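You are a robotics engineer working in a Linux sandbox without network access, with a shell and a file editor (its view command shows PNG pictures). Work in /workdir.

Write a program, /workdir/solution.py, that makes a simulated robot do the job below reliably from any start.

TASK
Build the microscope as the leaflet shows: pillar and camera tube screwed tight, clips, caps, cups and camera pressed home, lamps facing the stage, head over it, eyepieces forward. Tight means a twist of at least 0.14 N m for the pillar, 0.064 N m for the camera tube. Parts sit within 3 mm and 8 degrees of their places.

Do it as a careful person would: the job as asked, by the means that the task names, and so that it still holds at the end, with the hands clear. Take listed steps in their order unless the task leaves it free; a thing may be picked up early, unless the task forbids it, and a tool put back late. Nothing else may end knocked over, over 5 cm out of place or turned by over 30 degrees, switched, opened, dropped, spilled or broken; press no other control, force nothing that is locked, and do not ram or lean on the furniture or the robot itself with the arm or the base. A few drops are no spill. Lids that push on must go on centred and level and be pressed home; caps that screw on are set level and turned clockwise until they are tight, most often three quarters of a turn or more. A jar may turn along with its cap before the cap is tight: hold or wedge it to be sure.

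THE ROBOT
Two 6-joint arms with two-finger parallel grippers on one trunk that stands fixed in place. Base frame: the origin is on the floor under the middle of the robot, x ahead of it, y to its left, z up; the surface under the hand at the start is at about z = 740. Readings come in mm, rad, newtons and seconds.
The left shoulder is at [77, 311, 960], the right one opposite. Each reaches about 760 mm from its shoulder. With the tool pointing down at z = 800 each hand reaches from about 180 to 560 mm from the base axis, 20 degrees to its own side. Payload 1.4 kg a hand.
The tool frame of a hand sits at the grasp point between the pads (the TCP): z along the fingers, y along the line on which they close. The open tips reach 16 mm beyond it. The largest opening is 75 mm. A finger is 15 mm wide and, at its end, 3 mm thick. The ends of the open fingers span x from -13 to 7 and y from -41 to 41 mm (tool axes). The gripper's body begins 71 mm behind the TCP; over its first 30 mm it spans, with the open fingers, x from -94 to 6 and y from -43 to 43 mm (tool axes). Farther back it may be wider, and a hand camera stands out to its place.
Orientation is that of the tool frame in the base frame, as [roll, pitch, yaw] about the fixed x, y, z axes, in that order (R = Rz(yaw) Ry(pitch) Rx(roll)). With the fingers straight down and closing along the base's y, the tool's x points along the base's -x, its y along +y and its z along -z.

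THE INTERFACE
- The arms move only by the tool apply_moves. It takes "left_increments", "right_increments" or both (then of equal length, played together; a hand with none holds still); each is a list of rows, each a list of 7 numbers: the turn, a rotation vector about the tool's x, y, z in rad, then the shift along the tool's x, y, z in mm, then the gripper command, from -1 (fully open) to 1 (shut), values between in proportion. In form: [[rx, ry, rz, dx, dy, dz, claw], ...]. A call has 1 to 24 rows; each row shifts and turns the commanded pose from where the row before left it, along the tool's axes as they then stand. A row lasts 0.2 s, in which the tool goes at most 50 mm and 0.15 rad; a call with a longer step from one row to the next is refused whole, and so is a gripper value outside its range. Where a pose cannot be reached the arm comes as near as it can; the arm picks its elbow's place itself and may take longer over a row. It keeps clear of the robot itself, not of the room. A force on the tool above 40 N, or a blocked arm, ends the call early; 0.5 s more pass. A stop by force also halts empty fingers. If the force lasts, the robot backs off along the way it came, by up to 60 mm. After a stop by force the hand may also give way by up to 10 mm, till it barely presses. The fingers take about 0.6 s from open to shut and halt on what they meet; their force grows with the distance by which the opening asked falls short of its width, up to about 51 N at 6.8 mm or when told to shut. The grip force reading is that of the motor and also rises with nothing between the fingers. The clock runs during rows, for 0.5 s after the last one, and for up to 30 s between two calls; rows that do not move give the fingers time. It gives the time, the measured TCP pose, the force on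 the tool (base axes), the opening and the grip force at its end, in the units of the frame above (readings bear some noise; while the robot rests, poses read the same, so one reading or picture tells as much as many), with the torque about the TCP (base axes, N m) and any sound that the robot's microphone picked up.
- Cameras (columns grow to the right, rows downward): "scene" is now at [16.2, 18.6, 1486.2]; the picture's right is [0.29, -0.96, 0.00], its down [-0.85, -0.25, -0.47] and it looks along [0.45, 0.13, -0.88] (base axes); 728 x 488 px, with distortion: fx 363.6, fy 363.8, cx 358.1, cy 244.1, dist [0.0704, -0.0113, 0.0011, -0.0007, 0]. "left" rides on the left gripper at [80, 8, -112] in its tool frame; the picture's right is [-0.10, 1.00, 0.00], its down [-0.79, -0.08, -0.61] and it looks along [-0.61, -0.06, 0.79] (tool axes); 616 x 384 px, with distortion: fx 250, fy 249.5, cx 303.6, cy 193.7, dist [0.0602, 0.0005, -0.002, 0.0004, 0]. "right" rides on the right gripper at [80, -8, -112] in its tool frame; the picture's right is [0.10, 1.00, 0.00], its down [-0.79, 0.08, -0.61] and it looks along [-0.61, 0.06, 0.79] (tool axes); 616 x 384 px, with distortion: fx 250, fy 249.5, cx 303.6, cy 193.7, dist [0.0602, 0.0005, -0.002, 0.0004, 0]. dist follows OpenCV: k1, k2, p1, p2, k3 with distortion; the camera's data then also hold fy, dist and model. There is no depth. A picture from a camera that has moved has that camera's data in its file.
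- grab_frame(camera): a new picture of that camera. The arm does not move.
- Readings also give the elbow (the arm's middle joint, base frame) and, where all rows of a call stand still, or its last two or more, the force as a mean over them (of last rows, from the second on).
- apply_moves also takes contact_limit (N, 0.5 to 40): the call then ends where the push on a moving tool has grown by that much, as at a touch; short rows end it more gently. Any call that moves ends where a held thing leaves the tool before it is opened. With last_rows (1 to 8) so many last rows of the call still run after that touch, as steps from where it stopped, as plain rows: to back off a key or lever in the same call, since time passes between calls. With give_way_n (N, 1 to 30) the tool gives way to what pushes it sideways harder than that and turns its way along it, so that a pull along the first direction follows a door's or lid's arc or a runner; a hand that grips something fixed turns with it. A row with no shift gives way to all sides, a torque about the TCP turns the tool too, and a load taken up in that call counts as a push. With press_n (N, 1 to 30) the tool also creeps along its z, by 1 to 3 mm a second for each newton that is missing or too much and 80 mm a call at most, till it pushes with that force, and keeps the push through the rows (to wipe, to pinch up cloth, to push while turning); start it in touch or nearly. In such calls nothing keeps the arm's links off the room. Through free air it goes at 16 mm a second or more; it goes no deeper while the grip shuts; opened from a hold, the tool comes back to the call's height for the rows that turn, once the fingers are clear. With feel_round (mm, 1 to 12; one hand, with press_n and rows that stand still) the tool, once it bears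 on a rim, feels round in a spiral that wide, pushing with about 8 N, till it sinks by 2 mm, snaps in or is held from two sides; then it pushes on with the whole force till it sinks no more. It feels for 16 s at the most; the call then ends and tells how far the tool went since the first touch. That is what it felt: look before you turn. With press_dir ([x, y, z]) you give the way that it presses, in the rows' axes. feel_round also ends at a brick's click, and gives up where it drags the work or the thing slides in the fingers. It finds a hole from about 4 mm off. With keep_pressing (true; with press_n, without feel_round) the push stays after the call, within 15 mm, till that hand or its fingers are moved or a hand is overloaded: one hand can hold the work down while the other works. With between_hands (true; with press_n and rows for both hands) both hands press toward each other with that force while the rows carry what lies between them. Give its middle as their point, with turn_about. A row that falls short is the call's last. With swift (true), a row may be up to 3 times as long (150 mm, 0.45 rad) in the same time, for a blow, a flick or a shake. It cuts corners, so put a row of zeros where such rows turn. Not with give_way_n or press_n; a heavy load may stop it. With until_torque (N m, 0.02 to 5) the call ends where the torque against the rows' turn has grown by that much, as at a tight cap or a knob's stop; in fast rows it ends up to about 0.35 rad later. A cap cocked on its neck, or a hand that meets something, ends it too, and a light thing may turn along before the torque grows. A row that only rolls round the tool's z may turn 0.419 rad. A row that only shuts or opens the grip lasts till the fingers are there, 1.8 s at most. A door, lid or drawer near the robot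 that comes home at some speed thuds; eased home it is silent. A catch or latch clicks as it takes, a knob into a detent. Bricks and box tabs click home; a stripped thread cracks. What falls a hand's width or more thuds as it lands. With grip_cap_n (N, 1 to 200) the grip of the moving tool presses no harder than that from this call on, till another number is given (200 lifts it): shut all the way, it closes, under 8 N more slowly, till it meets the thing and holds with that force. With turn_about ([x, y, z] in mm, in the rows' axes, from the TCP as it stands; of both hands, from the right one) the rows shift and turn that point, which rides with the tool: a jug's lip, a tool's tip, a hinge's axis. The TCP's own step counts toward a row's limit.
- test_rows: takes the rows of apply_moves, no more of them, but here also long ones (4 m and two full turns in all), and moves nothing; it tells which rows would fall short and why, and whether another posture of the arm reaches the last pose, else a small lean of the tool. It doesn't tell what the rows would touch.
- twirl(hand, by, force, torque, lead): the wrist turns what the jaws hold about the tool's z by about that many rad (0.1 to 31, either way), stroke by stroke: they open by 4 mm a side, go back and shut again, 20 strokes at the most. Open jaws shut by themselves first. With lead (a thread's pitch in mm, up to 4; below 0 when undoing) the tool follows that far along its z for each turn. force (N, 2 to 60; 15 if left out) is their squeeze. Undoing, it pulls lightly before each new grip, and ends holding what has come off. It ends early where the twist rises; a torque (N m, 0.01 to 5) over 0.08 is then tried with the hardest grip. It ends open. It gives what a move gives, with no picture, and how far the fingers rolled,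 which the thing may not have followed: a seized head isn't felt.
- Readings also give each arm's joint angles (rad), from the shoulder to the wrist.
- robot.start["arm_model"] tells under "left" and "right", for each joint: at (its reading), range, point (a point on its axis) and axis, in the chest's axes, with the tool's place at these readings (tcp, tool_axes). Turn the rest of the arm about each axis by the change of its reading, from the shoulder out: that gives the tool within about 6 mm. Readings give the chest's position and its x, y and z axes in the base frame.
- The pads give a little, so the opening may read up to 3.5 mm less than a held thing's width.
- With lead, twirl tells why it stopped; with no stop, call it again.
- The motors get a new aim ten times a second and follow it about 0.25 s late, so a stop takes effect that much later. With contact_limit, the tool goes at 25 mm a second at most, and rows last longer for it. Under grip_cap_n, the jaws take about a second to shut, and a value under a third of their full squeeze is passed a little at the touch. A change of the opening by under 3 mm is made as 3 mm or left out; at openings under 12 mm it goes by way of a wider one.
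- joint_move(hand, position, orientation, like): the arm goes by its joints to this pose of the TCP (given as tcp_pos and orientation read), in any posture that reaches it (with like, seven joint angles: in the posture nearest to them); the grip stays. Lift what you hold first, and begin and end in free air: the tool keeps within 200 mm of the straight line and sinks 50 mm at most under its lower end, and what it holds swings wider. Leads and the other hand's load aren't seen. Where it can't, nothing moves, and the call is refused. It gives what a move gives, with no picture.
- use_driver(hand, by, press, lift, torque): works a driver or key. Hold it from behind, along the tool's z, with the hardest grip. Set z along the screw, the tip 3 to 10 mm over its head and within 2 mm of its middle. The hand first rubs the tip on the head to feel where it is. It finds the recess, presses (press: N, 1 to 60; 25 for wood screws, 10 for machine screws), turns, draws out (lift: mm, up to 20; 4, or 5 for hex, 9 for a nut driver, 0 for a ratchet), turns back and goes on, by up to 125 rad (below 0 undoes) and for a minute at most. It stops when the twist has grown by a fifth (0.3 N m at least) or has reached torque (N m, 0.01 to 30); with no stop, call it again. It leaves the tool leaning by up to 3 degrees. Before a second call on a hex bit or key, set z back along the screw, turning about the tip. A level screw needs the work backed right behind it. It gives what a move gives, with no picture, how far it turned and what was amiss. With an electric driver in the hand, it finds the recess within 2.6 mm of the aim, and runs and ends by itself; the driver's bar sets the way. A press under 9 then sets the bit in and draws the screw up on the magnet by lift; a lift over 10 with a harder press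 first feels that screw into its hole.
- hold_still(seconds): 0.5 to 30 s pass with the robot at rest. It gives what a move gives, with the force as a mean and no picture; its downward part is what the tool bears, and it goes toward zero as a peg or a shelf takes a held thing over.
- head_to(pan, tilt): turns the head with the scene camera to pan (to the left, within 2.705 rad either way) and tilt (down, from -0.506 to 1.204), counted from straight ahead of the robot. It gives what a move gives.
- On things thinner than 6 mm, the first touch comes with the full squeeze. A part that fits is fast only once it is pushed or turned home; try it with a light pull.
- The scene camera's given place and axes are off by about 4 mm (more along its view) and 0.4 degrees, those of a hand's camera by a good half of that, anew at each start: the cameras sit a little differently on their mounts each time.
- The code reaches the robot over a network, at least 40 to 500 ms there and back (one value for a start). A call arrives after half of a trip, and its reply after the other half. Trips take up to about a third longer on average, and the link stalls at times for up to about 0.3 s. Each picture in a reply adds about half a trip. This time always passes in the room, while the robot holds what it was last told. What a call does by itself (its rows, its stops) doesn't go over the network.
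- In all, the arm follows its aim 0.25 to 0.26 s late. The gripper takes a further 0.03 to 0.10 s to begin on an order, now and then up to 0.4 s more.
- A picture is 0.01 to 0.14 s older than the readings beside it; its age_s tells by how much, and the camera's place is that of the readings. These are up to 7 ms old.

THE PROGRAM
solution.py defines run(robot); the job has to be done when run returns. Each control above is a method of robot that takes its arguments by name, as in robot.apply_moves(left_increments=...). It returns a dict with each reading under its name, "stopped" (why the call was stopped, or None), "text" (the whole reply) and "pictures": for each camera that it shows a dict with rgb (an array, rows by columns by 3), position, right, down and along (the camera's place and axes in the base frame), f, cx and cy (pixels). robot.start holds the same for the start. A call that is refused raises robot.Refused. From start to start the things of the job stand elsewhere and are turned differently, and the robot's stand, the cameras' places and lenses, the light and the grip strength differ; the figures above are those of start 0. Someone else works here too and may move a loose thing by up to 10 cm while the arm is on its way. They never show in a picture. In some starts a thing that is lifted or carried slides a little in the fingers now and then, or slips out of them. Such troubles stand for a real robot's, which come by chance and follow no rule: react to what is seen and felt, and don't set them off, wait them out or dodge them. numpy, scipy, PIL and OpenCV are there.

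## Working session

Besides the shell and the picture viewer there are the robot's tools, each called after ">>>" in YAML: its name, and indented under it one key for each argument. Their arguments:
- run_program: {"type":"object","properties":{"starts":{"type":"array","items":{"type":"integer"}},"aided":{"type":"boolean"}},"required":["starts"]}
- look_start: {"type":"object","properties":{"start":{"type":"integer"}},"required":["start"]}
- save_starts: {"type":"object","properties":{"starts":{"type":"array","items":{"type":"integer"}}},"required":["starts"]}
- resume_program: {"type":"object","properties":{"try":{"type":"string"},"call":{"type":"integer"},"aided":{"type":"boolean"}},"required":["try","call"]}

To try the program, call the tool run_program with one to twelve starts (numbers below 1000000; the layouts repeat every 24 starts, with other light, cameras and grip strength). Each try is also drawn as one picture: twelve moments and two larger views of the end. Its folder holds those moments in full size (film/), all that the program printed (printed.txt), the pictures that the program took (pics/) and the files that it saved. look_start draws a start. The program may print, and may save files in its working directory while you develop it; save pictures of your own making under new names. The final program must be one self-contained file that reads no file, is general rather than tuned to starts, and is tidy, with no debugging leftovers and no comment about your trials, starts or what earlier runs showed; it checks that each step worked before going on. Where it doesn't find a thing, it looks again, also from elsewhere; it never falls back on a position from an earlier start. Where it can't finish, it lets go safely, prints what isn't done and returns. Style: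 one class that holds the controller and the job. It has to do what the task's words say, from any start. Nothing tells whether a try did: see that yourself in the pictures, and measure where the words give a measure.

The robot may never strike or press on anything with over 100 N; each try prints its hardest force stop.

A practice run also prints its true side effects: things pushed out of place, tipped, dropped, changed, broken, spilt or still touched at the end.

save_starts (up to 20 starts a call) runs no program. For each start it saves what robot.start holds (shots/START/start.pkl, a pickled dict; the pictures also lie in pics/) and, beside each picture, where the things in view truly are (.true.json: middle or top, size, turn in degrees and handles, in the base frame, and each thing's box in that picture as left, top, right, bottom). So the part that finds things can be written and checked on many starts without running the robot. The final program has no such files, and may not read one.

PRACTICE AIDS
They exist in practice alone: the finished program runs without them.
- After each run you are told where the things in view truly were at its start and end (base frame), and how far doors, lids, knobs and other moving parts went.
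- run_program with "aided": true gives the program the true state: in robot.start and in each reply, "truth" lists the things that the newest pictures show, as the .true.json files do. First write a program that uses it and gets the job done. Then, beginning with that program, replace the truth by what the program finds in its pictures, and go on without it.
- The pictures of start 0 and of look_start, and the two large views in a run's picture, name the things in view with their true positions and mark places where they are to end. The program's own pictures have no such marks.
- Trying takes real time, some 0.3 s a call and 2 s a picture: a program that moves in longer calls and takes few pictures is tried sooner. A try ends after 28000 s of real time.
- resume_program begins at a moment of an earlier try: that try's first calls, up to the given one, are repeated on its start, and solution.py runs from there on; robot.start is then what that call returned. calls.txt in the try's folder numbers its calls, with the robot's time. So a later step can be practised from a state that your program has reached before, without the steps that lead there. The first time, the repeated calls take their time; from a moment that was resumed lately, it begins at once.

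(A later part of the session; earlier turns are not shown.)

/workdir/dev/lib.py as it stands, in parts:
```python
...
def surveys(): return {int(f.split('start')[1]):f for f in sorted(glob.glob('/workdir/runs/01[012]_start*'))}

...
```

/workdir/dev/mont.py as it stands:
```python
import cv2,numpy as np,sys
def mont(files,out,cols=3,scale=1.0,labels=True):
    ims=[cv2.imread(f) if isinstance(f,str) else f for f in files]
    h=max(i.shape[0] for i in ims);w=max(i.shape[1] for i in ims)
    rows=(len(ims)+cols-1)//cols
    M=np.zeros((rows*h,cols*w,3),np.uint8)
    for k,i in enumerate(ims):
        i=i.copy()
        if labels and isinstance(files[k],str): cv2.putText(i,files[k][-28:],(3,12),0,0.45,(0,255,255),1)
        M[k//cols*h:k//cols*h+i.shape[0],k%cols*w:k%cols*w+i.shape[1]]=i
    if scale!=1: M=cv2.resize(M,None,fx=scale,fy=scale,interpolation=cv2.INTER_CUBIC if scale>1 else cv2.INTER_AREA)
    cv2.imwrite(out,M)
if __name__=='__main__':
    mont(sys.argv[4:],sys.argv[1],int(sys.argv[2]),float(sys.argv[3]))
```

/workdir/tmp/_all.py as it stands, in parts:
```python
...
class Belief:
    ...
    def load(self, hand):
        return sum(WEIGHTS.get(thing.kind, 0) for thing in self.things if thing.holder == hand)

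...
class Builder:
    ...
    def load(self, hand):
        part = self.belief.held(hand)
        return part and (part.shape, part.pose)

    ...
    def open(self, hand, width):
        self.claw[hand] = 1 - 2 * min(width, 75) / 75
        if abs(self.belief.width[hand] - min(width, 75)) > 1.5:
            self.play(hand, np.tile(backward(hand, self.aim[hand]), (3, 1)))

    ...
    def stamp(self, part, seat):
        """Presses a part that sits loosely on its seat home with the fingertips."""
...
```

View /workdir/tmp/m.png

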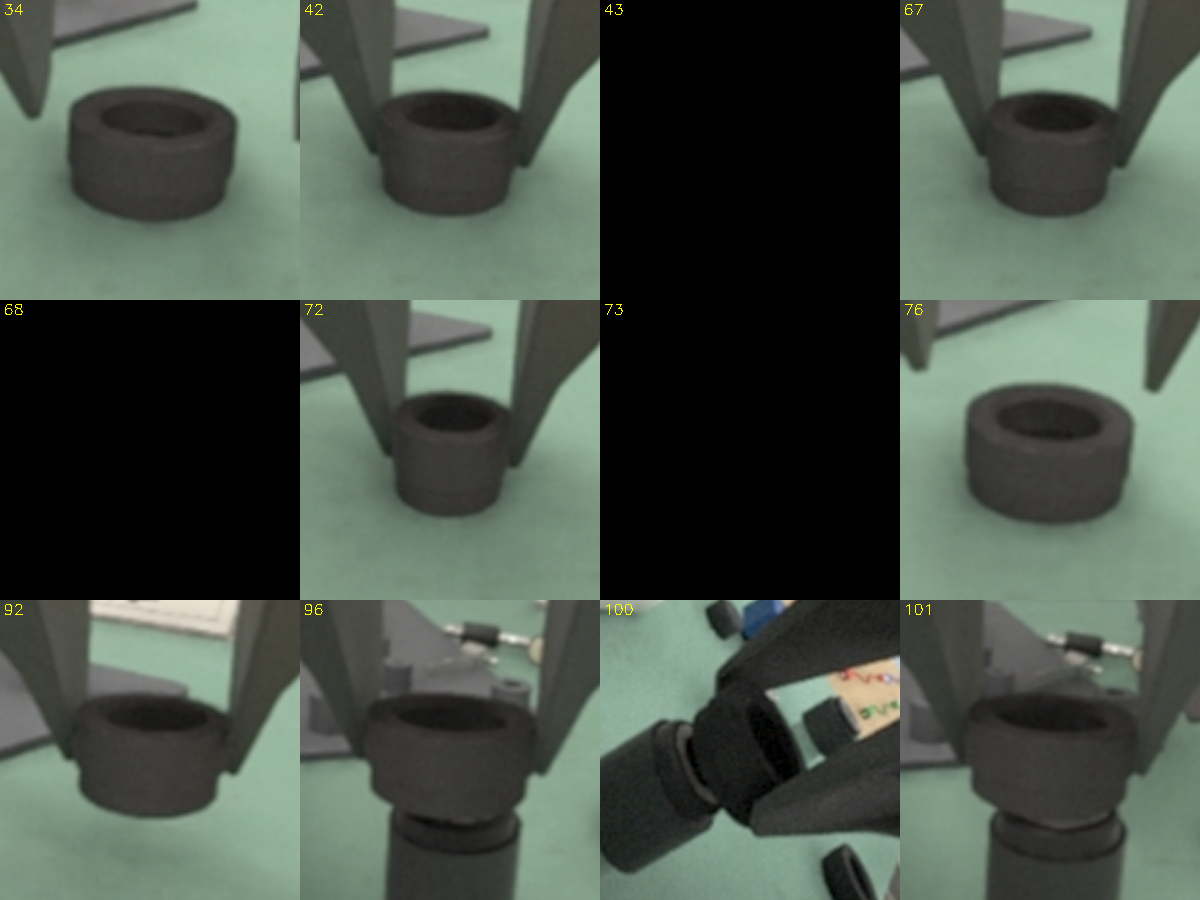

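```bash
cd /workdir
cat src/d_picture.py; sed -n '/^class Shape/,$p' src/b_shapes.py; grep -n "^[A-Z_, ]* = " src/b_shapes.py
```

```text
# ---------------------------------------------------------------- pictures and the edges in them

TABLE = 740.0


class Picture:
    """One picture with its lens, and the camera's pose as the robot reads it."""

    def __init__(self, data):
        self.rgb = np.asarray(data["rgb"])
        self.height, self.width = self.rgb.shape[:2]
        self.lens = np.array([[data["f"], 0, data["cx"]], [0, data["fy"], data["cy"]], [0, 0, 1.0]])
        self.distortion = np.array(data["dist"], float)
        self.read = frame(data["position"], square(np.column_stack([data["right"], data["down"], data["along"]])))
        self.smooth = cv2.GaussianBlur(self.rgb.astype(np.float32), (0, 0), 0.7)

    def project(self, points):
        """Pixels of points given in the camera's frame."""
        depth = np.maximum(points[..., 2], 1e-3)
        x, y = np.clip(points[..., 0] / depth, -2.2, 2.2), np.clip(points[..., 1] / depth, -2.2, 2.2)
        k1, k2, p1, p2, _ = self.distortion
        r2 = x * x + y * y
        scale = 1 + (k1 + k2 * np.minimum(r2, 3.5)) * np.minimum(r2, 3.5)
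        return np.stack([self.lens[0, 0] * (x * scale + 2 * p1 * x * y + p2 * (r2 + 2 * x * x)) + self.lens[0, 2],
                         self.lens[1, 1] * (y * scale + p1 * (r2 + 2 * y * y) + 2 * p2 * x * y) + self.lens[1, 2]], -1)

    def rays(self, pixels):
        """Unit rays through pixels, in the camera's frame."""
        flat = cv2.undistortPointsIter(np.asarray(pixels, float).reshape(-1, 1, 2), self.lens, self.distortion,
                                       None, None, (cv2.TERM_CRITERIA_COUNT, 12, 0)).reshape(-1, 2)
        return unit(np.column_stack([flat, np.ones(len(flat))]))

    def contains(self, pixels, margin=0):
        return ((pixels[..., 0] >= margin) & (pixels[..., 0] <= self.width - 1 - margin)
                & (pixels[..., 1] >= margin) & (pixels[..., 1] <= self.height - 1 - margin))

    def sample(self, pixels, image=None):
        pixels = np.asarray(pixels, np.float32)
        return cv2.remap(self.smooth if image is None else image, pixels[..., 0], pixels[..., 1], cv2.INTER_LINEAR,
                         borderMode=cv2.BORDER_REPLICATE)


def cast(scene, camera, rays):
    """Depth, material and owner (index into the scene, -1 for the table) along rays of a camera."""
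    rays = rays @ camera[:3, :3].T
    depth = np.where(rays[:, 2] < -1e-3, (TABLE - 6 - camera[2, 3]) / np.minimum(rays[:, 2], -1e-3), 1e5)
    material, owner = np.where(depth < 1500, MAT, NOTHING), np.full(len(rays), -1)
    for index, (shape, pose) in enumerate(scene):
        far, kind = shape.cast((camera[:3, 3] - pose[:3, 3]) @ pose[:3, :3], rays @ pose[:3, :3])
        nearer = far < depth
        depth[nearer], material[nearer], owner[nearer] = far[nearer], kind[nearer], index
    return depth, material, owner


class Edges:
    """The visible edges of one thing of a scene, and the picture's contrast across each of them."""

    STEP = 0.5

    def __init__(self, picture, camera, scene, index, most=360):
        shape, pose = scene[index]
        self.picture = picture
        seen = inverse(camera) @ pose
        points, directions, exists = shape.outline(inverse(seen)[:3, 3])
        inside = apply(seen, points)
        pixels = picture.project(inside)
        tangents = picture.project(inside + 0.2 * directions @ seen[:3, :3].T) - pixels
        sight = np.linalg.norm(tangents, axis=1) * inside[:, 2] / (0.2 * picture.lens[0, 0])
        ids = np.flatnonzero(exists & (inside[:, 2] > 20) & picture.contains(pixels, 3) & (sight > 0.25))
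        ids = ids[np.linspace(0, len(ids) - 1, min(len(ids), 3 * most)).astype(int)]
        self.count = 0
        if not len(ids):
            return
        far = np.linalg.norm(inside[ids], axis=1)
        ids = ids[cast(scene, camera, inside[ids] / far[:, None])[0] > far - 1.2]
        if not len(ids):
            return
        normals = unit(tangents[ids])[:, ::-1] * [1, -1]
        far = np.linalg.norm(inside[ids], axis=1)
        beside = np.concatenate([pixels[ids] + way * normals for way in (-1.6, -0.3, 0.3, 1.6)])
        depth, material, owner = (v.reshape(4, -1) for v in cast(scene, camera, picture.rays(beside)))
        sharp = (material[1] != material[2]) | (np.abs(depth[1] - depth[2]) > 6)
        sharp |= (material[0] != material[3]) & (ids >= len(points) - len(shape.ridges))
        thin = (material[0] == material[3]) & (material[1] != material[2])
        before, after = np.where(thin, material[1], material[0]), np.where(thin, material[2], material[3])
        contrast = COLOURS[after] - COLOURS[before]
        hidden = ((owner != index) & (owner >= 0) & ((depth < far - 2) | (material == NOTHING))).any(0)
        keep = sharp & ~hidden & (owner == index).any(0) & (np.linalg.norm(contrast, axis=1) > 45)
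        keep = np.flatnonzero(keep)
        keep = keep[np.linspace(0, len(keep) - 1, min(len(keep), most)).astype(int)]
        self.ids, self.count = ids[keep], len(keep)
        self.points, self.pixels, self.normals = points[self.ids], pixels[self.ids], normals[keep]
        self.shiny = ((before == METAL) | (after == METAL))[keep] & ((before != BLACK) & (after != BLACK))[keep]
        self.weight = np.where(self.shiny, 0.5, 1.0)
        self.contrast, self.before, self.after = contrast[keep], before[keep], after[keep]

    def measure(self, reach):
        """Samples the picture across each edge, so many pixels to both sides."""
        self.reach, contrast, before, after = reach, self.contrast, self.before, self.after
        self.offsets = np.arange(-self.reach, self.reach + 0.01, self.STEP)
        steps = np.arange(-self.reach - 1, self.reach + 1.01, self.STEP)
        line = self.pixels[:, None] + steps[None, :, None] * self.normals[:, None]
        sideways = self.normals[:, None, ::-1] * [0.8, -0.8]
        colours = (self.picture.sample(line + sideways) + self.picture.sample(line - sideways)) / 2
        change = colours[:, 4:] - colours[:, :-4]
        level = (colours[:, 4:] + colours[:, :-4]).mean(2) / 2
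        response = np.einsum("nsc,nc->ns", change, unit(contrast))
        grey = change.sum(2) / math.sqrt(3)
        green = (change @ [-0.75, 0.65, 0.1]) * ((after == MAT).astype(float) - (before == MAT))[:, None]
        on_mat = ((after == MAT) | (before == MAT))[:, None]
        shiny = np.where(on_mat, np.maximum(2.0 * green + 0.45 * np.abs(grey), 0),
                         0.8 * np.where(((before == WHITE) | (after == WHITE))[:, None], response, np.abs(grey)))
        response = np.where(self.shiny[:, None], shiny, response) * self.picture.contains(line[:, 2:-2])
        clearness = np.maximum(response, 0) / (0.25 * level + 25)
        self.strength = np.clip((clearness - 0.1) / 0.45, 0, 1)
        left, middle, right = response[:, :-2], response[:, 1:-1], response[:, 2:]
        peak = (middle > left) & (middle >= right)
        self.peaks = self.offsets[1:-1] + self.STEP * np.clip((right - left) / np.maximum(
            2 * (2 * middle - left - right), 1e-9), -0.5, 0.5)
        self.belief = peak * self.strength[:, 1:-1] * (0.6 + 0.4 * np.minimum(clearness[:, 1:-1] / 2, 1))

    def score(self, moves):
        """How well the edges fit when each is moved along its normal; one row of moves per guess."""
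        columns = np.rint((moves + self.reach) / self.STEP).astype(int)
        found = self.strength[np.arange(self.count), np.clip(columns, 0, len(self.offsets) - 1)]
        return (found * (np.abs(moves) <= self.reach)) @ self.weight / self.weight.sum()

    def match(self, moves, spread):
        """For each edge, where the picture has it and how sure that is, given that it is expected at moves."""
        likely = self.belief * np.exp(-0.5 * ((self.peaks - moves[:, None]) / spread) ** 2)
        total = likely.sum(1)
        return (likely * self.peaks).sum(1) / np.maximum(total, 1e-9), self.weight * total / (total + 0.15)

    def motion(self, camera, pose):
        """Where the edges lie along their normals for these poses, and how that changes with a step of the thing."""
        world = apply(pose, self.points)
        inside = (world - camera[:3, 3]) @ camera[:3, :3]
        pixels = self.picture.project(inside)
        slopes = np.stack([((self.picture.project(inside + 0.05 * axis) - pixels) * self.normals).sum(1) / 0.05
                           for axis in (X, Y, Z)], 1) @ camera[:3, :3].T
        return ((pixels - self.pixels) * self.normals).sum(1), np.hstack([slopes, cross(world - pose[:3, 3], slopes)])


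def search(edges, slopes, prior):
    """The step, drawn from a wide prior, under which the edges fit best."""
    random, root = np.random.default_rng(0), np.linalg.cholesky(prior)
    middle, scatter, best = np.zeros(6), np.eye(6), np.zeros((1, 6))
    for _ in range(8):
        guesses = np.vstack([best, middle + random.standard_normal((700, 6)) @ scatter.T])
        merit = edges.score(guesses @ (slopes @ root).T) - 0.004 * (guesses ** 2).sum(1)
        best = guesses[np.argsort(-merit)[:24]]
        middle, scatter = best[:5].mean(0), np.linalg.cholesky(np.cov(best.T) + 2e-4 * np.eye(6))
    return root @ best[0]


def align(picture, camera, scene, index, prior):
    """Fits a thing's edges, given the covariance of its pose against the camera.

    Gives the step to where it is seen, the information in the picture about that step with its gradient,
    and the share of its edges that were found; None if too little of it is in view."""
    shape, start = scene[index]
    scene, step, stiff = list(scene), np.zeros(6), np.linalg.inv(prior)
    edges = Edges(picture, camera, scene, index)
    if edges.count < 14:
        return None
    slopes = edges.motion(camera, start)[1]
    doubt = math.sqrt(np.percentile(((slopes @ prior) * slopes).sum(1), 85))
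    if doubt > 1.7:
        edges.measure(min(round(3 * doubt) + 2, 45))
        step = search(edges, slopes, prior)
    for spreads in ([(2.5, 1.8, 1.3)] if doubt > 4 else []) + [(1.6, 1.2, 0.9, 0.8)]:
        if step.any():
            scene[index] = shape, nudged(start, step)
            edges = Edges(picture, camera, scene, index)
            if edges.count < 14:
                return step, np.zeros((6, 6)), np.zeros(6), 0.0
        edges.measure(round(3 * spreads[0]))
        for width in spreads:
            moves, slopes = edges.motion(camera, nudged(start, step))
            found, weight = edges.match(moves, width)
            information = slopes.T @ (slopes * weight[:, None]) / width ** 2
            gradient = slopes.T @ (weight * (found - moves)) / width ** 2 + information @ step
            step = np.linalg.solve(stiff + information, gradient)
    return step, information, gradient, weight.sum() / edges.weight.sum()


class Shape:
    """Gives a thing's outlines as seen from any point, what rays meet on it and how far points are from it."""

    def __init__(self, *pieces, bores=(), spacing=2.5):
        self.bores = bores
        self.lathes = [piece[1:] for piece in pieces if piece[0] == "lathe"]
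        self.templates = {}
        cones, self.solids, rims, flanks, ridges, cloud = [], [], [], [], [], []
        for piece in pieces:
            if piece[0] == "lathe":
                self._add_lathe(*piece[1:], spacing, cones, rims, flanks, cloud)
            else:
                self._add_solid(*piece[1:], spacing, ridges, cloud)
        self.cones = np.array(cones).reshape(-1, 11)
        self.rims = np.concatenate(rims) if rims else np.zeros((0, 6))
        self.flanks = np.concatenate(flanks) if flanks else np.zeros((0, 8))
        self.ridges = np.concatenate(ridges) if ridges else np.zeros((0, 13))
        self.cloud = np.concatenate(cloud)
        self.sparse = self.cloud[np.unique((self.cloud / 9).round(), axis=0, return_index=True)[1]]
        self.low, self.high = self.cloud.min(0), self.cloud.max(0)
        self.middle = (self.low + self.high) / 2
        hull = ConvexHull(self.cloud).equations
        self.hull = hull[:, :3], -hull[:, 3] - hull[:, :3] @ self.sparse.mean(0)
        self.radius = np.linalg.norm(self.cloud - self.middle, axis=1).max() + 1

    @staticmethod
    def _add_lathe(profile, at, axis, spacing, cones, rims, flanks, cloud):
        u = unit(cross(axis, X if abs(axis[0]) < 0.9 else Y))
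        v = cross(axis, u)

        def ring(radius, height, step):
            a = np.linspace(0, 2 * math.pi, int(np.clip(2 * math.pi * radius / step, 12, 72)), endpoint=False)[:, None]
            return at + height * axis + radius * (np.cos(a) * u + np.sin(a) * v), np.cos(a) * v - np.sin(a) * u

        for radius, height, _ in profile:
            if radius > 0:
                rims.append(np.hstack(ring(radius, height, spacing)))
        for (r0, z0, material), (r1, z1, _) in zip(profile, profile[1:]):
            cones.append([*at, *axis, r0, z0, r1, z1, material])
            for f in np.linspace(0, 1, int(math.hypot(r1 - r0, z1 - z0) / 6) + 2):
                cloud.append(ring(r0 + f * (r1 - r0), z0 + f * (z1 - z0), 6)[0])
            if abs(z1 - z0) > 1.4:
                count = max(1, int(abs(z1 - z0) / spacing))
                f = (np.arange(count)[:, None] + 0.5) / count
                flanks.append(np.hstack([at + (z0 + f * (z1 - z0)) * axis, np.tile(axis, (count, 1)),
                                         r0 + f * (r1 - r0), np.full((count, 1), (r1 - r0) / (z1 - z0))]))

    def _add_solid(self, corners, material, rounding, spacing, ridges, cloud):
        hull = ConvexHull(corners)
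        planes = np.unique(hull.equations.round(5), axis=0)
        planes[:, 3] -= 0.7 * rounding
        self.solids.append((planes, material))
        found = []
        for i, near in enumerate(hull.neighbors):
            for j in near[near > i]:
                n0, n1 = hull.equations[i, :3], hull.equations[j, :3]
                if n0 @ n1 < 0.9999:
                    found.append((tuple(np.intersect1d(hull.simplices[i], hull.simplices[j])), n0, n1))
        for ends, n0, n1 in sorted(found, key=lambda edge: edge[0]):
            a, b = corners[list(ends)]
            count = int(np.clip(np.linalg.norm(b - a) / spacing, 1, 48))
            points = a + (np.arange(count)[:, None] + 0.5) / count * (b - a)
            ridges.append(np.hstack([points, np.tile([*unit(b - a), *n0, *n1, rounding], (count, 1))]))
            cloud.append(np.vstack([a, points[::2], b]) + rounding * unit(n0 + n1))

    def outline(self, eye):
        """Points on the edges that an eye may see, their directions, and which of them exist for this eye."""
        middle, axis, radius, slope = self.flanks[:, :3], self.flanks[:, 3:6], self.flanks[:, 6:7], self.flanks[:, 7:8]
        up = ((eye - middle) * axis).sum(1, keepdims=True)
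        out = eye - middle - up * axis
        cosine = (radius + slope * up) / np.maximum(np.linalg.norm(out, axis=1, keepdims=True), 1e-6)
        sine = np.sqrt(np.maximum(1 - cosine ** 2, 0))
        sides = [cosine * unit(out) + way * sine * cross(axis, unit(out)) for way in (1, -1)]
        point, along, n0, n1 = (self.ridges[:, i:i + 3] for i in (0, 3, 6, 9))
        normal = unit(cross(along, point - eye))
        normal *= np.sign((normal * (n0 + n1)).sum(1, keepdims=True))
        grazed = (((eye - point) * n0).sum(1) > 0) != (((eye - point) * n1).sum(1) > 0)
        normal[~grazed] = unit(n0 + n1)[~grazed]
        points = [self.rims[:, :3], *(middle + radius * side for side in sides), point + self.ridges[:, 12:] * normal]
        directions = [self.rims[:, 3:], *(unit(axis + slope * side) for side in sides), along]
        exists = [np.ones(len(self.rims), bool), sine[:, 0] > 0, sine[:, 0] > 0, grazed | (self.ridges[:, 12] == 0)]
        return np.concatenate(points), np.concatenate(directions), np.concatenate(exists)

    def cast(self, eye, rays):
        """How far each unit ray from the eye goes to this shape, and the material it meets."""
        depth, material = np.full(len(rays), np.inf), np.full(len(rays), NOTHING)
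        gap = self.middle - eye
        ahead = rays @ gap
        near = np.flatnonzero((gap @ gap - ahead ** 2 < self.radius ** 2) & (ahead > -self.radius))
        if not len(near):
            return depth, material
        rays, hits, kinds = rays[near], [], []
        with np.errstate(all="ignore"):
            if len(self.cones):
                start, axis = eye - self.cones[:, :3], self.cones[:, 3:6]
                r0, z0, r1, z1, kind = self.cones[:, 6:].T
                height, climb = (start * axis).sum(1), rays @ axis.T
                a, b, c = 1 - climb ** 2, rays @ start.T - height * climb, (start ** 2).sum(1) - height ** 2
                flat = np.abs(z1 - z0) < 1e-2
                t = (z0[flat] - height[flat]) / climb[:, flat]
                off = (a[:, flat] * t + 2 * b[:, flat]) * t + c[flat]
                hits.append(np.where((t > 0) & ((off - r0[flat] ** 2) * (off - r1[flat] ** 2) <= 0), t, np.inf))
                kinds.append(kind[flat])
                r0, z0, r1, z1, height, climb = r0[~flat], z0[~flat], r1[~flat], z1[~flat], height[~flat], climb[:, ~flat]
                slope = (r1 - r0) / (z1 - z0)
                wide, widen = r0 + slope * (height - z0), slope * climb
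                a, b, c = a[:, ~flat] - widen ** 2, b[:, ~flat] - wide * widen, c[~flat] - wide ** 2
                root = np.sqrt(b * b - a * c)
                for t in ((-b - root) / a, (-b + root) / a):
                    z = height + t * climb
                    hits.append(np.where((t > 0) & ((z - z0) * (z - z1) <= 0), t, np.inf))
                    kinds.append(kind[~flat])
            for planes, kind in self.solids:
                closing = rays @ planes[:, :3].T
                t = -(planes[:, :3] @ eye + planes[:, 3]) / closing
                enter = np.where(closing < 0, t, -np.inf).max(1)
                met = (enter > 0) & (enter < np.where(closing >= 0, t, np.inf).min(1))
                for x, y, radius in self.bores:
                    met &= np.hypot(eye[0] + enter * rays[:, 0] - x, eye[1] + enter * rays[:, 1] - y) > radius
                hits.append(np.where(met, enter, np.inf)[:, None])
                kinds.append([kind])
        hits = np.hstack(hits)
        first = hits.argmin(1)
        depth[near] = hits[np.arange(len(near)), first]
        material[near] = np.concatenate(kinds)[first]
        return depth, material

    def distance(self, points):
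        """The distance of points from the surface, below zero inside."""
        least = np.full(len(points), np.inf)
        for profile, at, axis in self.lathes:
            z = ((points - at) @ axis)[:, None]
            r = np.sqrt(np.maximum(((points - at) ** 2).sum(1, keepdims=True) - z * z, 0)) - profile[:-1, 0]
            z = z - profile[:-1, 1]
            dr, dz = np.diff(profile[:, :2], axis=0).T
            f = np.clip((r * dr + z * dz) / (dr * dr + dz * dz + 1e-9), 0, 1)
            inside = (((z >= 0) != (z >= dz)) & ((z * dr - r * dz) * dz > 0)).sum(1) % 2
            least = np.minimum(least, np.sqrt(((r - f * dr) ** 2 + (z - f * dz) ** 2).min(1)) * (1 - 2 * inside))
        for planes, _ in self.solids:
            out = points @ planes[:, :3].T + planes[:, 3]
            out = np.linalg.norm(np.maximum(out, 0), axis=1) + np.minimum(out.max(1), 0)
            for x, y, radius in self.bores:
                out = np.maximum(out, radius - np.hypot(points[:, 0] - x, points[:, 1] - y))
            least = np.minimum(least, out)
        return least


3:MAT, WHITE, BLACK, METAL, BLUE, TRAY, CREAM, HAND, NOTHING = range(9)
4:COLOURS = np.array([[100, 148, 122], [210, 212, 206], [48, 49, 50], [160, 165, 162], [45, 92, 175],
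```

```bash
cd /workdir; cat dev/lib.py; grep -n "^def \|^[A-Z_, ]* = " src/a_geometry.py src/e_kinematics.py src/b_shapes.py | cut -c1-150
```

```text
import glob,pickle,json,sys,time
_src=''.join(open(f).read() for f in sorted(glob.glob('/workdir/src/[a-z]_*.py')))
open('/workdir/tmp/_all.py','w').write(_src)
exec(compile(_src,'/workdir/tmp/_all.py','exec'))
np.set_printoptions(precision=2,suppress=True,linewidth=200)
from mont import mont
def overlay(pic,camera,scene,idx=None,zoom=3,box=None,flip=True,size=None,alledges=False):
    pts=[]
    for i in (range(len(scene)) if idx is None else idx):
        if alledges:
            sh,po=scene[i]; seen=inverse(camera)@po; p,_,ex=sh.outline(inverse(seen)[:3,3]); p=apply(seen,p[ex]); p=p[p[:,2]>15]
            if len(p):
                far=np.linalg.norm(p,axis=1); p=p[cast(scene,camera,p/far[:,None])[0]>far-1.2]; pts+=[(u,(0,255,255)) for u in pic.project(p)]
            continue
        e=Edges(pic,camera,scene,i)
        if e.count:
            e.measure(3)
            t,w=e.match(np.zeros(e.count),0.9)
            pts+=[(u,(0,255,0) if k>0.5*w0 else (0,0,255)) for u,k,w0 in zip(e.pixels,w,e.weight)]
    if box=='auto':
        P=np.array([u for u,_ in pts]) if pts else np.array([[0,0],[615,383.]]); c=(P.min(0)+P.max(0))/2; r=(P.max(0)-P.min(0)).max()/2+12
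        box=(c[0]-r,c[1]-r,c[0]+r,c[1]+r); zoom=(size or 400)/(2*r)
    if box is None: box=(0,0,pic.width,pic.height)
    W,H=int(round((box[2]-box[0])*zoom)),int(round((box[3]-box[1])*zoom))
    M=np.array([[-zoom,0,zoom*box[2]],[0,-zoom,zoom*box[3]]],float) if flip else np.array([[zoom,0,-zoom*box[0]],[0,zoom,-zoom*box[1]]],float)
    im=cv2.warpAffine(pic.rgb[...,::-1],M,(W,H),flags=cv2.INTER_CUBIC); im=(255*(im/255.)**0.75).astype(np.uint8)
    for u,c in pts:
        v=M[:,:2]@u+M[:,2]; cv2.circle(im,(int(v[0]*16),int(v[1]*16)),18,c,-1,cv2.LINE_AA,4)
    return im
def truth_pose(t,shape):
    R=rot([0,0,t['yaw']*DEG]); return frame(np.array(t['centre'])-R@shape.middle,R)
def alltruth(s):
    seen={}
    for c in ['scene','left','right']:
        for t in json.load(open(f'/workdir/shots/{s}/pics/000_{c}.true.json'))['things']: seen[(t['name'],tuple(t['centre']))]=t
    return list(seen.values())

NAMES={'microscope base':'base','blue filter':'filter','stage plate':'plate','spot lamp':'lamp','spacer sleeve':'sleeve','focus arm':'arm','microscope head':'head','eyepiece':'eyepiece','stage clip':'clip','pillar':'pillar','pillar cap':'cap','camera tube':'tube','microscope camera':'camera','eye cup':'cup'}
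def true_things(s,T=None):
    "kind, pose, exact"
    out=[]
    for t in T or alltruth(s%24):
        k=NAMES.get(t['name'])
        if k is None: continue
        R=spin(2,t['yaw']*DEG); exact=t['tilt'] in (0,90)
        if t['tilt']>45:
            R=R@{'clip':spin(2,math.pi/2)@spin(1,-math.pi/2),'lamp':spin(2,math.pi/2)@spin(1,math.pi/2),'head':spin(0,t['tilt']*DEG) if t['tilt']<80 else spin(1,math.pi/2)}.get(k,spin(1,math.pi/2))
        out.append((k,frame(np.array(t['centre'])-R@SHAPES[k].middle,R),exact))
        if k in('plate','pillar') and T is None: out.append(('wide tray' if k=='plate' else 'small tray',frame([*t['centre'][:2],740],spin(2,t['yaw']*DEG)),True))
    return out
def feed(B,r):
    for h in SIDE: B.take_reading(h,joint_angles(r,h),r[h+'_width'])
def surveys(): return {int(f.split('start')[1]):f for f in sorted(glob.glob('/workdir/runs/01[012]_start*'))}

def mat_of(pic,C):
    c=pic.smooth; green=(c[...,1]>1.2*c[...,0])&(c[...,1]>1.06*c[...,2]); n,lab,stt,_=cv2.connectedComponentsWithStats(green.astype(np.uint8)); k=1+stt[1:,4].argmax()
    px=np.argwhere(lab==k)[:,::-1]; R=pic.rays(px)@C[:3,:3].T; W=C[:3,3]+R*((740-C[2,3])/R[:,2:]); return np.percentile(W[:,:2],[0.2,99.8],axis=0)
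def true_belief(s):
    B=Belief(); pic=Picture([e for e in pickle.load(open(surveys()[s]+'/log.pkl','rb')) if 'pic' in e][0]['pic']); m=mat_of(pic,pic.read)
    for h in SIDE: B.take_reading(h,PARK.copy(),75)
    for k,p,ex in true_things(s): B.add(k,p,doubt(1,1))
    b=[t for t in B.things if t.kind=='base'][0]
    back=min((745,795,845,893,942,991,1040),key=lambda v:abs(v-m[1,0])); left=min((438,488,538,588,638,688),key=lambda v:abs(v-m[1,1]))
    B.mat=np.array([[back-700,left-978],[back,left]],float); B.add('leaflet',leaflet_of(pic,pic.read,B.mat)[0],doubt(1,1))
    return B
def leaflet_of(pic,C,mat):
    c=pic.smooth; green=((c[...,1]>1.2*c[...,0])&(c[...,1]>1.06*c[...,2])).astype(np.float32); white=(c.min(2)>1.0*np.median(c[green>0][:,1])).astype(np.float32)*(1-green)
    L=rot(38*DEG*Y); ys=np.linspace(-210,210,22); zs=np.linspace(10,120,6)
    def rim(d): return np.array([(0,y,d) for y in ys]+[(0,w*(218-d),z) for z in zs for w in(1,-1)])@L.T
    g=np.mgrid[mat[1,0]-290:mat[1,0]-160:4,mat[:,1].mean()-200:mat[:,1].mean()+200:6,-9:9.1:1.5].reshape(3,-1).T
    P=inverse(C)@frames(np.c_[g[:,:2],np.full(len(g),TABLE)],spin(2,g[:,2]*DEG))
    sc=sum((pic.sample(pic.project(spread(P,rim(d))),white)+pic.sample(pic.project(spread(P,rim(-d))),green)).mean(1) for d in (4,9))
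    return C@P[sc.argmax()],sc.max()/4
src/a_geometry.py:12:X, Y, Z = np.eye(3)
src/a_geometry.py:13:DEG = math.pi / 180
src/a_geometry.py:18:def unit(v):
src/a_geometry.py:23:def cross(a, b):
src/a_geometry.py:28:def rot(vector):
src/a_geometry.py:32:def rotvec(matrix):
src/a_geometry.py:41:def frame(place=(0, 0, 0), axes=None):
src/a_geometry.py:49:def inverse(pose):
src/a_geometry.py:53:def apply(pose, points):
src/a_geometry.py:57:def shifted(pose, by):
src/a_geometry.py:61:def turned(pose, vector, about):
src/a_geometry.py:66:def nudged(pose, step):
src/a_geometry.py:71:def difference(pose, other):
src/a_geometry.py:76:def lever(arm):
src/a_geometry.py:83:def swing(a, b):
src/a_geometry.py:89:def angle(a, b):
src/a_geometry.py:93:def square(axes):
src/a_geometry.py:98:def wrap(a):
src/e_kinematics.py:3:SIDE = {"left": 1, "right": -1}
src/e_kinematics.py:4:UPPER_ARM, FOREARM, WRIST, REACH = 264.0, np.array([-60.0, 0, 245.0]), 74.0, np.array([44.0, 0, 166.3])
src/e_kinematics.py:5:JOINT_LOW = np.array([-2.5, -1.53, 0.035, -1.535, -1.535, -2.059])
src/e_kinematics.py:6:JOINT_HIGH = np.array([2.5, 2.05, 3.05, 1.535, 1.535, 2.059])
src/e_kinematics.py:7:MASSES = np.array([1.2, 0.9, 0.45, 0.4, 0.75])
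src/e_kinematics.py:10:def spin(axis, angles):
src/e_kinematics.py:22:def frames(places, axes):
src/e_kinematics.py:28:def spread(poses, points):
src/e_kinematics.py:33:def shoulder(hand):
src/e_kinematics.py:37:def skeleton(hand, joints):
src/e_kinematics.py:50:def forward(hand, joints):
src/e_kinematics.py:54:def backward(hand, poses):
src/e_kinematics.py:71:def slack(joints):
src/e_kinematics.py:78:def jacobian(hand, joints, point=None):
src/e_kinematics.py:84:def burden(hand, joints, load=0.0):
src/e_kinematics.py:92:def tool_pose(reply, hand):
src/e_kinematics.py:96:def joint_angles(reply, hand):
src/e_kinematics.py:101:def gripper_balls():
src/e_kinematics.py:117:BALLS = gripper_balls()
src/e_kinematics.py:118:LINK_BALLS = [(1, 0.6, 42), (1, 1.0, 48), (2, 0.25, 46), (2, 0.5, 40), (2, 0.75, 38), (2, 1.0, 44), (3, 0.5, 42)]
src/e_kinematics.py:119:RADII = np.concatenate([BALLS[:, 3], [r for _, _, r in LINK_BALLS], [42]])
src/e_kinematics.py:122:def balls(hand, joints, width):
src/b_shapes.py:3:MAT, WHITE, BLACK, METAL, BLUE, TRAY, CREAM, HAND, NOTHING = range(9)
src/b_shapes.py:4:COLOURS = np.array([[100, 148, 122], [210, 212, 206], [48, 49, 50], [160, 165, 162], [45, 92, 175],
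src/b_shapes.py:8:def lathe(profile, at=(0, 0, 0), axis=Z):
src/b_shapes.py:13:def rod(start, end, radius, material):
src/b_shapes.py:19:def solid(corners, material, rounding=0.0):
src/b_shapes.py:23:def block(low, high, material, rounding=0.0, pose=None):
```

```bash
cd /workdir/dev; sed -n 3,6p ../src/b_shapes.py; cat survey_run.py | head -60; python - <<'E'
from lib import *
ims=[]
for s in (6,16):
    L=pickle.load(open(surveys()[s]+'/log.pkl','rb')); P=[e for e in L if 'pic' in e]
    print([(e['tag'],e.get('hand')) for e in P], P[1].keys())
    ims.append(cv2.resize(np.asarray(P[0]['pic']['rgb'])[40:420,60:700,::-1],None,fx=1.6,fy=1.6,interpolation=cv2.INTER_CUBIC))
cv2.imwrite('/workdir/tmp/m.png',np.vstack(ims))
E
```

```text
MAT, WHITE, BLACK, METAL, BLUE, TRAY, CREAM, HAND, NOTHING = range(9)
COLOURS = np.array([[100, 148, 122], [210, 212, 206], [48, 49, 50], [160, 165, 162], [45, 92, 175],
                    [88, 90, 100], [215, 220, 180], [52, 55, 54], [130, 140, 135]], float)

import sys,os,time,pickle,glob,json
exec(''.join(open(f).read() for f in sorted(glob.glob('/workdir/src/[a-e]_*.py'))))
PARK=np.array([0,-0.7,1.6,0.3,0,0])
FR=np.array([4,11,9,7,6,6])*1e-3
def run(robot):
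    np.set_printoptions(precision=1,suppress=True,linewidth=200)
    log=[]; aim={h:tool_pose(robot.start,h) for h in SIDE}; q={h:backward(h,aim[h]) for h in SIDE}; st={}
    push={}; sag={h:np.zeros(6) for h in SIDE}; way={h:np.zeros(6) for h in SIDE}
    def take(r):
        st['r']=r
        for h in SIDE: q[h]=backward(h,tool_pose(r,h))
        return r
    def play(h,Q):
        for i in range(0,len(Q),24):
            rows=[]
            for G in forward(h,Q[i:i+24]):
                D=inverse(aim[h])@G; rows.append([*map(float,rotvec(D)),*map(float,D[:3,3]),-1.]); aim[h]=G
            r=take(robot.apply_moves(**{h+'_increments':rows}))
            if r['stopped'] or 'commanded' in r['text']: print('STOP',r['stopped'],r['text'][:300]); aim[h]=tool_pose(r,h); return False
        return True
    def glide(h,goal,dead=0.0015,gain=0.6):
        q0=q[h].copy(); d=goal-q0; P=forward(h,q0+np.linspace(0,1,21)[:,None]*d)
        S=20*max(max(np.linalg.norm(difference(a,b)[:3])/36,np.linalg.norm(difference(a,b)[3:])/0.11) for a,b in zip(P,P[1:]))
        n=int(np.ceil(max(S+4,min(2+8*np.sqrt(S),7)))) if S<3 else int(np.ceil(S+5)); t=np.arange(n)+1.
        v=np.minimum(1,np.minimum(t/3,((n+1-t)/5.)**1.6)); f=np.cumsum(v)/v.sum()
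        w=np.sign(d)*(abs(d)>dead); lag0=backward(h,aim[h])-q0; lag=np.where(w!=0,sag[h]+FR*w,lag0-d)
        push[h]=w; play(h,q0+f[:,None]*d+lag0+(lag-lag0)*np.minimum(1,t/2)[:,None])
        res=backward(h,aim[h])-q[h]-sag[h]-FR*w; sag[h]+=gain*res*(w!=0); way[h]=np.where(abs(q[h]-q0)>0.002,np.sign(q[h]-q0),way[h])
        e=difference(forward(h,q[h]),forward(h,goal)); log.append(dict(tag='move',h=h,q0=q0,goal=goal,q=q[h].copy(),aim=backward(h,aim[h]),w=w,n=n,e=e))
        return e
    def fine(h,goal,mode):
        q0=q[h].copy(); d=goal-q0; a0=backward(h,aim[h]); w=np.sign(d)*(abs(d)>0.0015)
        if mode==0: step=d; n=4
        elif mode in(1,3): step=(0.9*d+w*FR*1.2*(w!=push[h]))*(w!=0); n=4 if mode==1 else 12
        else: step=d; n=14
        t=(np.arange(n)+1.)/n; Q=a0+np.minimum(1,t*(3 if mode==2 else 1))[:,None]*step
        if mode==2: Q=Q+(np.array([0,1,0,-1]*4)[:n]*(1.15-t)*(t<0.99))[:,None]*FR*2.6*[1,1,-1,1,1,1]
        play(h,Q); push[h]=np.where(w!=0,w,push[h]); way[h]=np.where(abs(q[h]-q0)>0.002,np.sign(q[h]-q0),way[h])
        e=difference(forward(h,q[h]),forward(h,goal)); log.append(dict(tag='fine',mode=mode,h=h,q0=q0,goal=goal,q=q[h].copy(),aim=backward(h,aim[h]),a0=a0,w=w,n=n,e=e))
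        return e
    def pic(c,tag):
        r=robot.grab_frame(camera=c); log.append(dict(tag=tag,cam=c,pic=r['pictures'][c],way={h:way[h].copy() for h in SIDE},r={k:v for k,v in st['r'].items() if k!='pictures'}))
        return Picture(r['pictures'][c])
    take(robot.start)
    for h in SIDE: glide(h,PARK)
    p=pic('scene','scene')
    c=p.smooth; green=(c[...,1]>1.2*c[...,0])&(c[...,1]>1.06*c[...,2]); n,lab,stt,_=cv2.connectedComponentsWithStats(green.astype(np.uint8)); k=1+stt[1:,4].argmax()
    px=np.argwhere(lab==k)[::5,::-1]; R=p.rays(px)@p.read[:3,:3].T; W=p.read[:3,3]+R*((740-p.read[2,3])/R[:,2:])
    lo,hi=np.percentile(W[:,:2],[0.3,99.7],axis=0); pass
    S=int(os.getcwd().split('start')[-1])%24
    tr=[t for c in ('scene','left','right') for t in json.load(open(f'/workdir/shots/{S}/pics/000_{c}.true.json'))['things']]
    B=np.array([t for t in tr if t['name']=='microscope base'][0]['centre']); rng=np.random.default_rng(S)
    def ok(h,Q,m=45):
        b=balls(h,Q,75); 
        return ((b[...,2]-RADII>900)&(b[...,1]+RADII<hi[1]-m)&(b[...,0]+RADII<lo[0]+470+0.35*(b[...,2]-740)-m)&((b[...,0]-RADII>190)|(b[...,2]-RADII>1060)|(np.arange(len(RADII))>=len(BALLS)))&(SIDE[h]*b[...,1]-RADII>-190)).all(-1)
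    for h in SIDE:
        x0,x1=lo[0]+110,lo[0]+370; ys=(hi[1]-150,(hi[1]+B[1])/2-30) if h=='left' else (lo[1]+150,(lo[1]+B[1])/2+30)
        T=[B,B+[-60,30*SIDE[h],0],B+[30,40*SIDE[h],0],[x1,ys[1],740],[x1,ys[0],740],[x0,ys[0],740],[x0,ys[1],740],B+[-100,0,0]]; done=[]
        for t in T:
            N=4000; el=rng.uniform(45,90,N)*DEG; az=rng.uniform(-np.pi,np.pi,N); d=rng.uniform(270,420,N)
[('scene', None), ('view', None), ('view', None), ('view', None), ('view', None), ('view', None), ('view', None), ('view', None), ('view', None), ('view', None), ('view', None), ('view', None), ('view', None), ('view', None), ('view', None), ('view', None), ('view', None), ('scene', None)] dict_keys(['tag', 'cam', 'pic', 'way', 'r'])
[('scene', None), ('view', None), ('view', None), ('view', None), ('view', None), ('view', None), ('view', None), ('view', None), ('view', None), ('view', None), ('view', None), ('view', None), ('view', None), ('view', None), ('view', None), ('view', None), ('view', None), ('scene', None)] dict_keys(['tag', 'cam', 'pic', 'way', 'r'])
```

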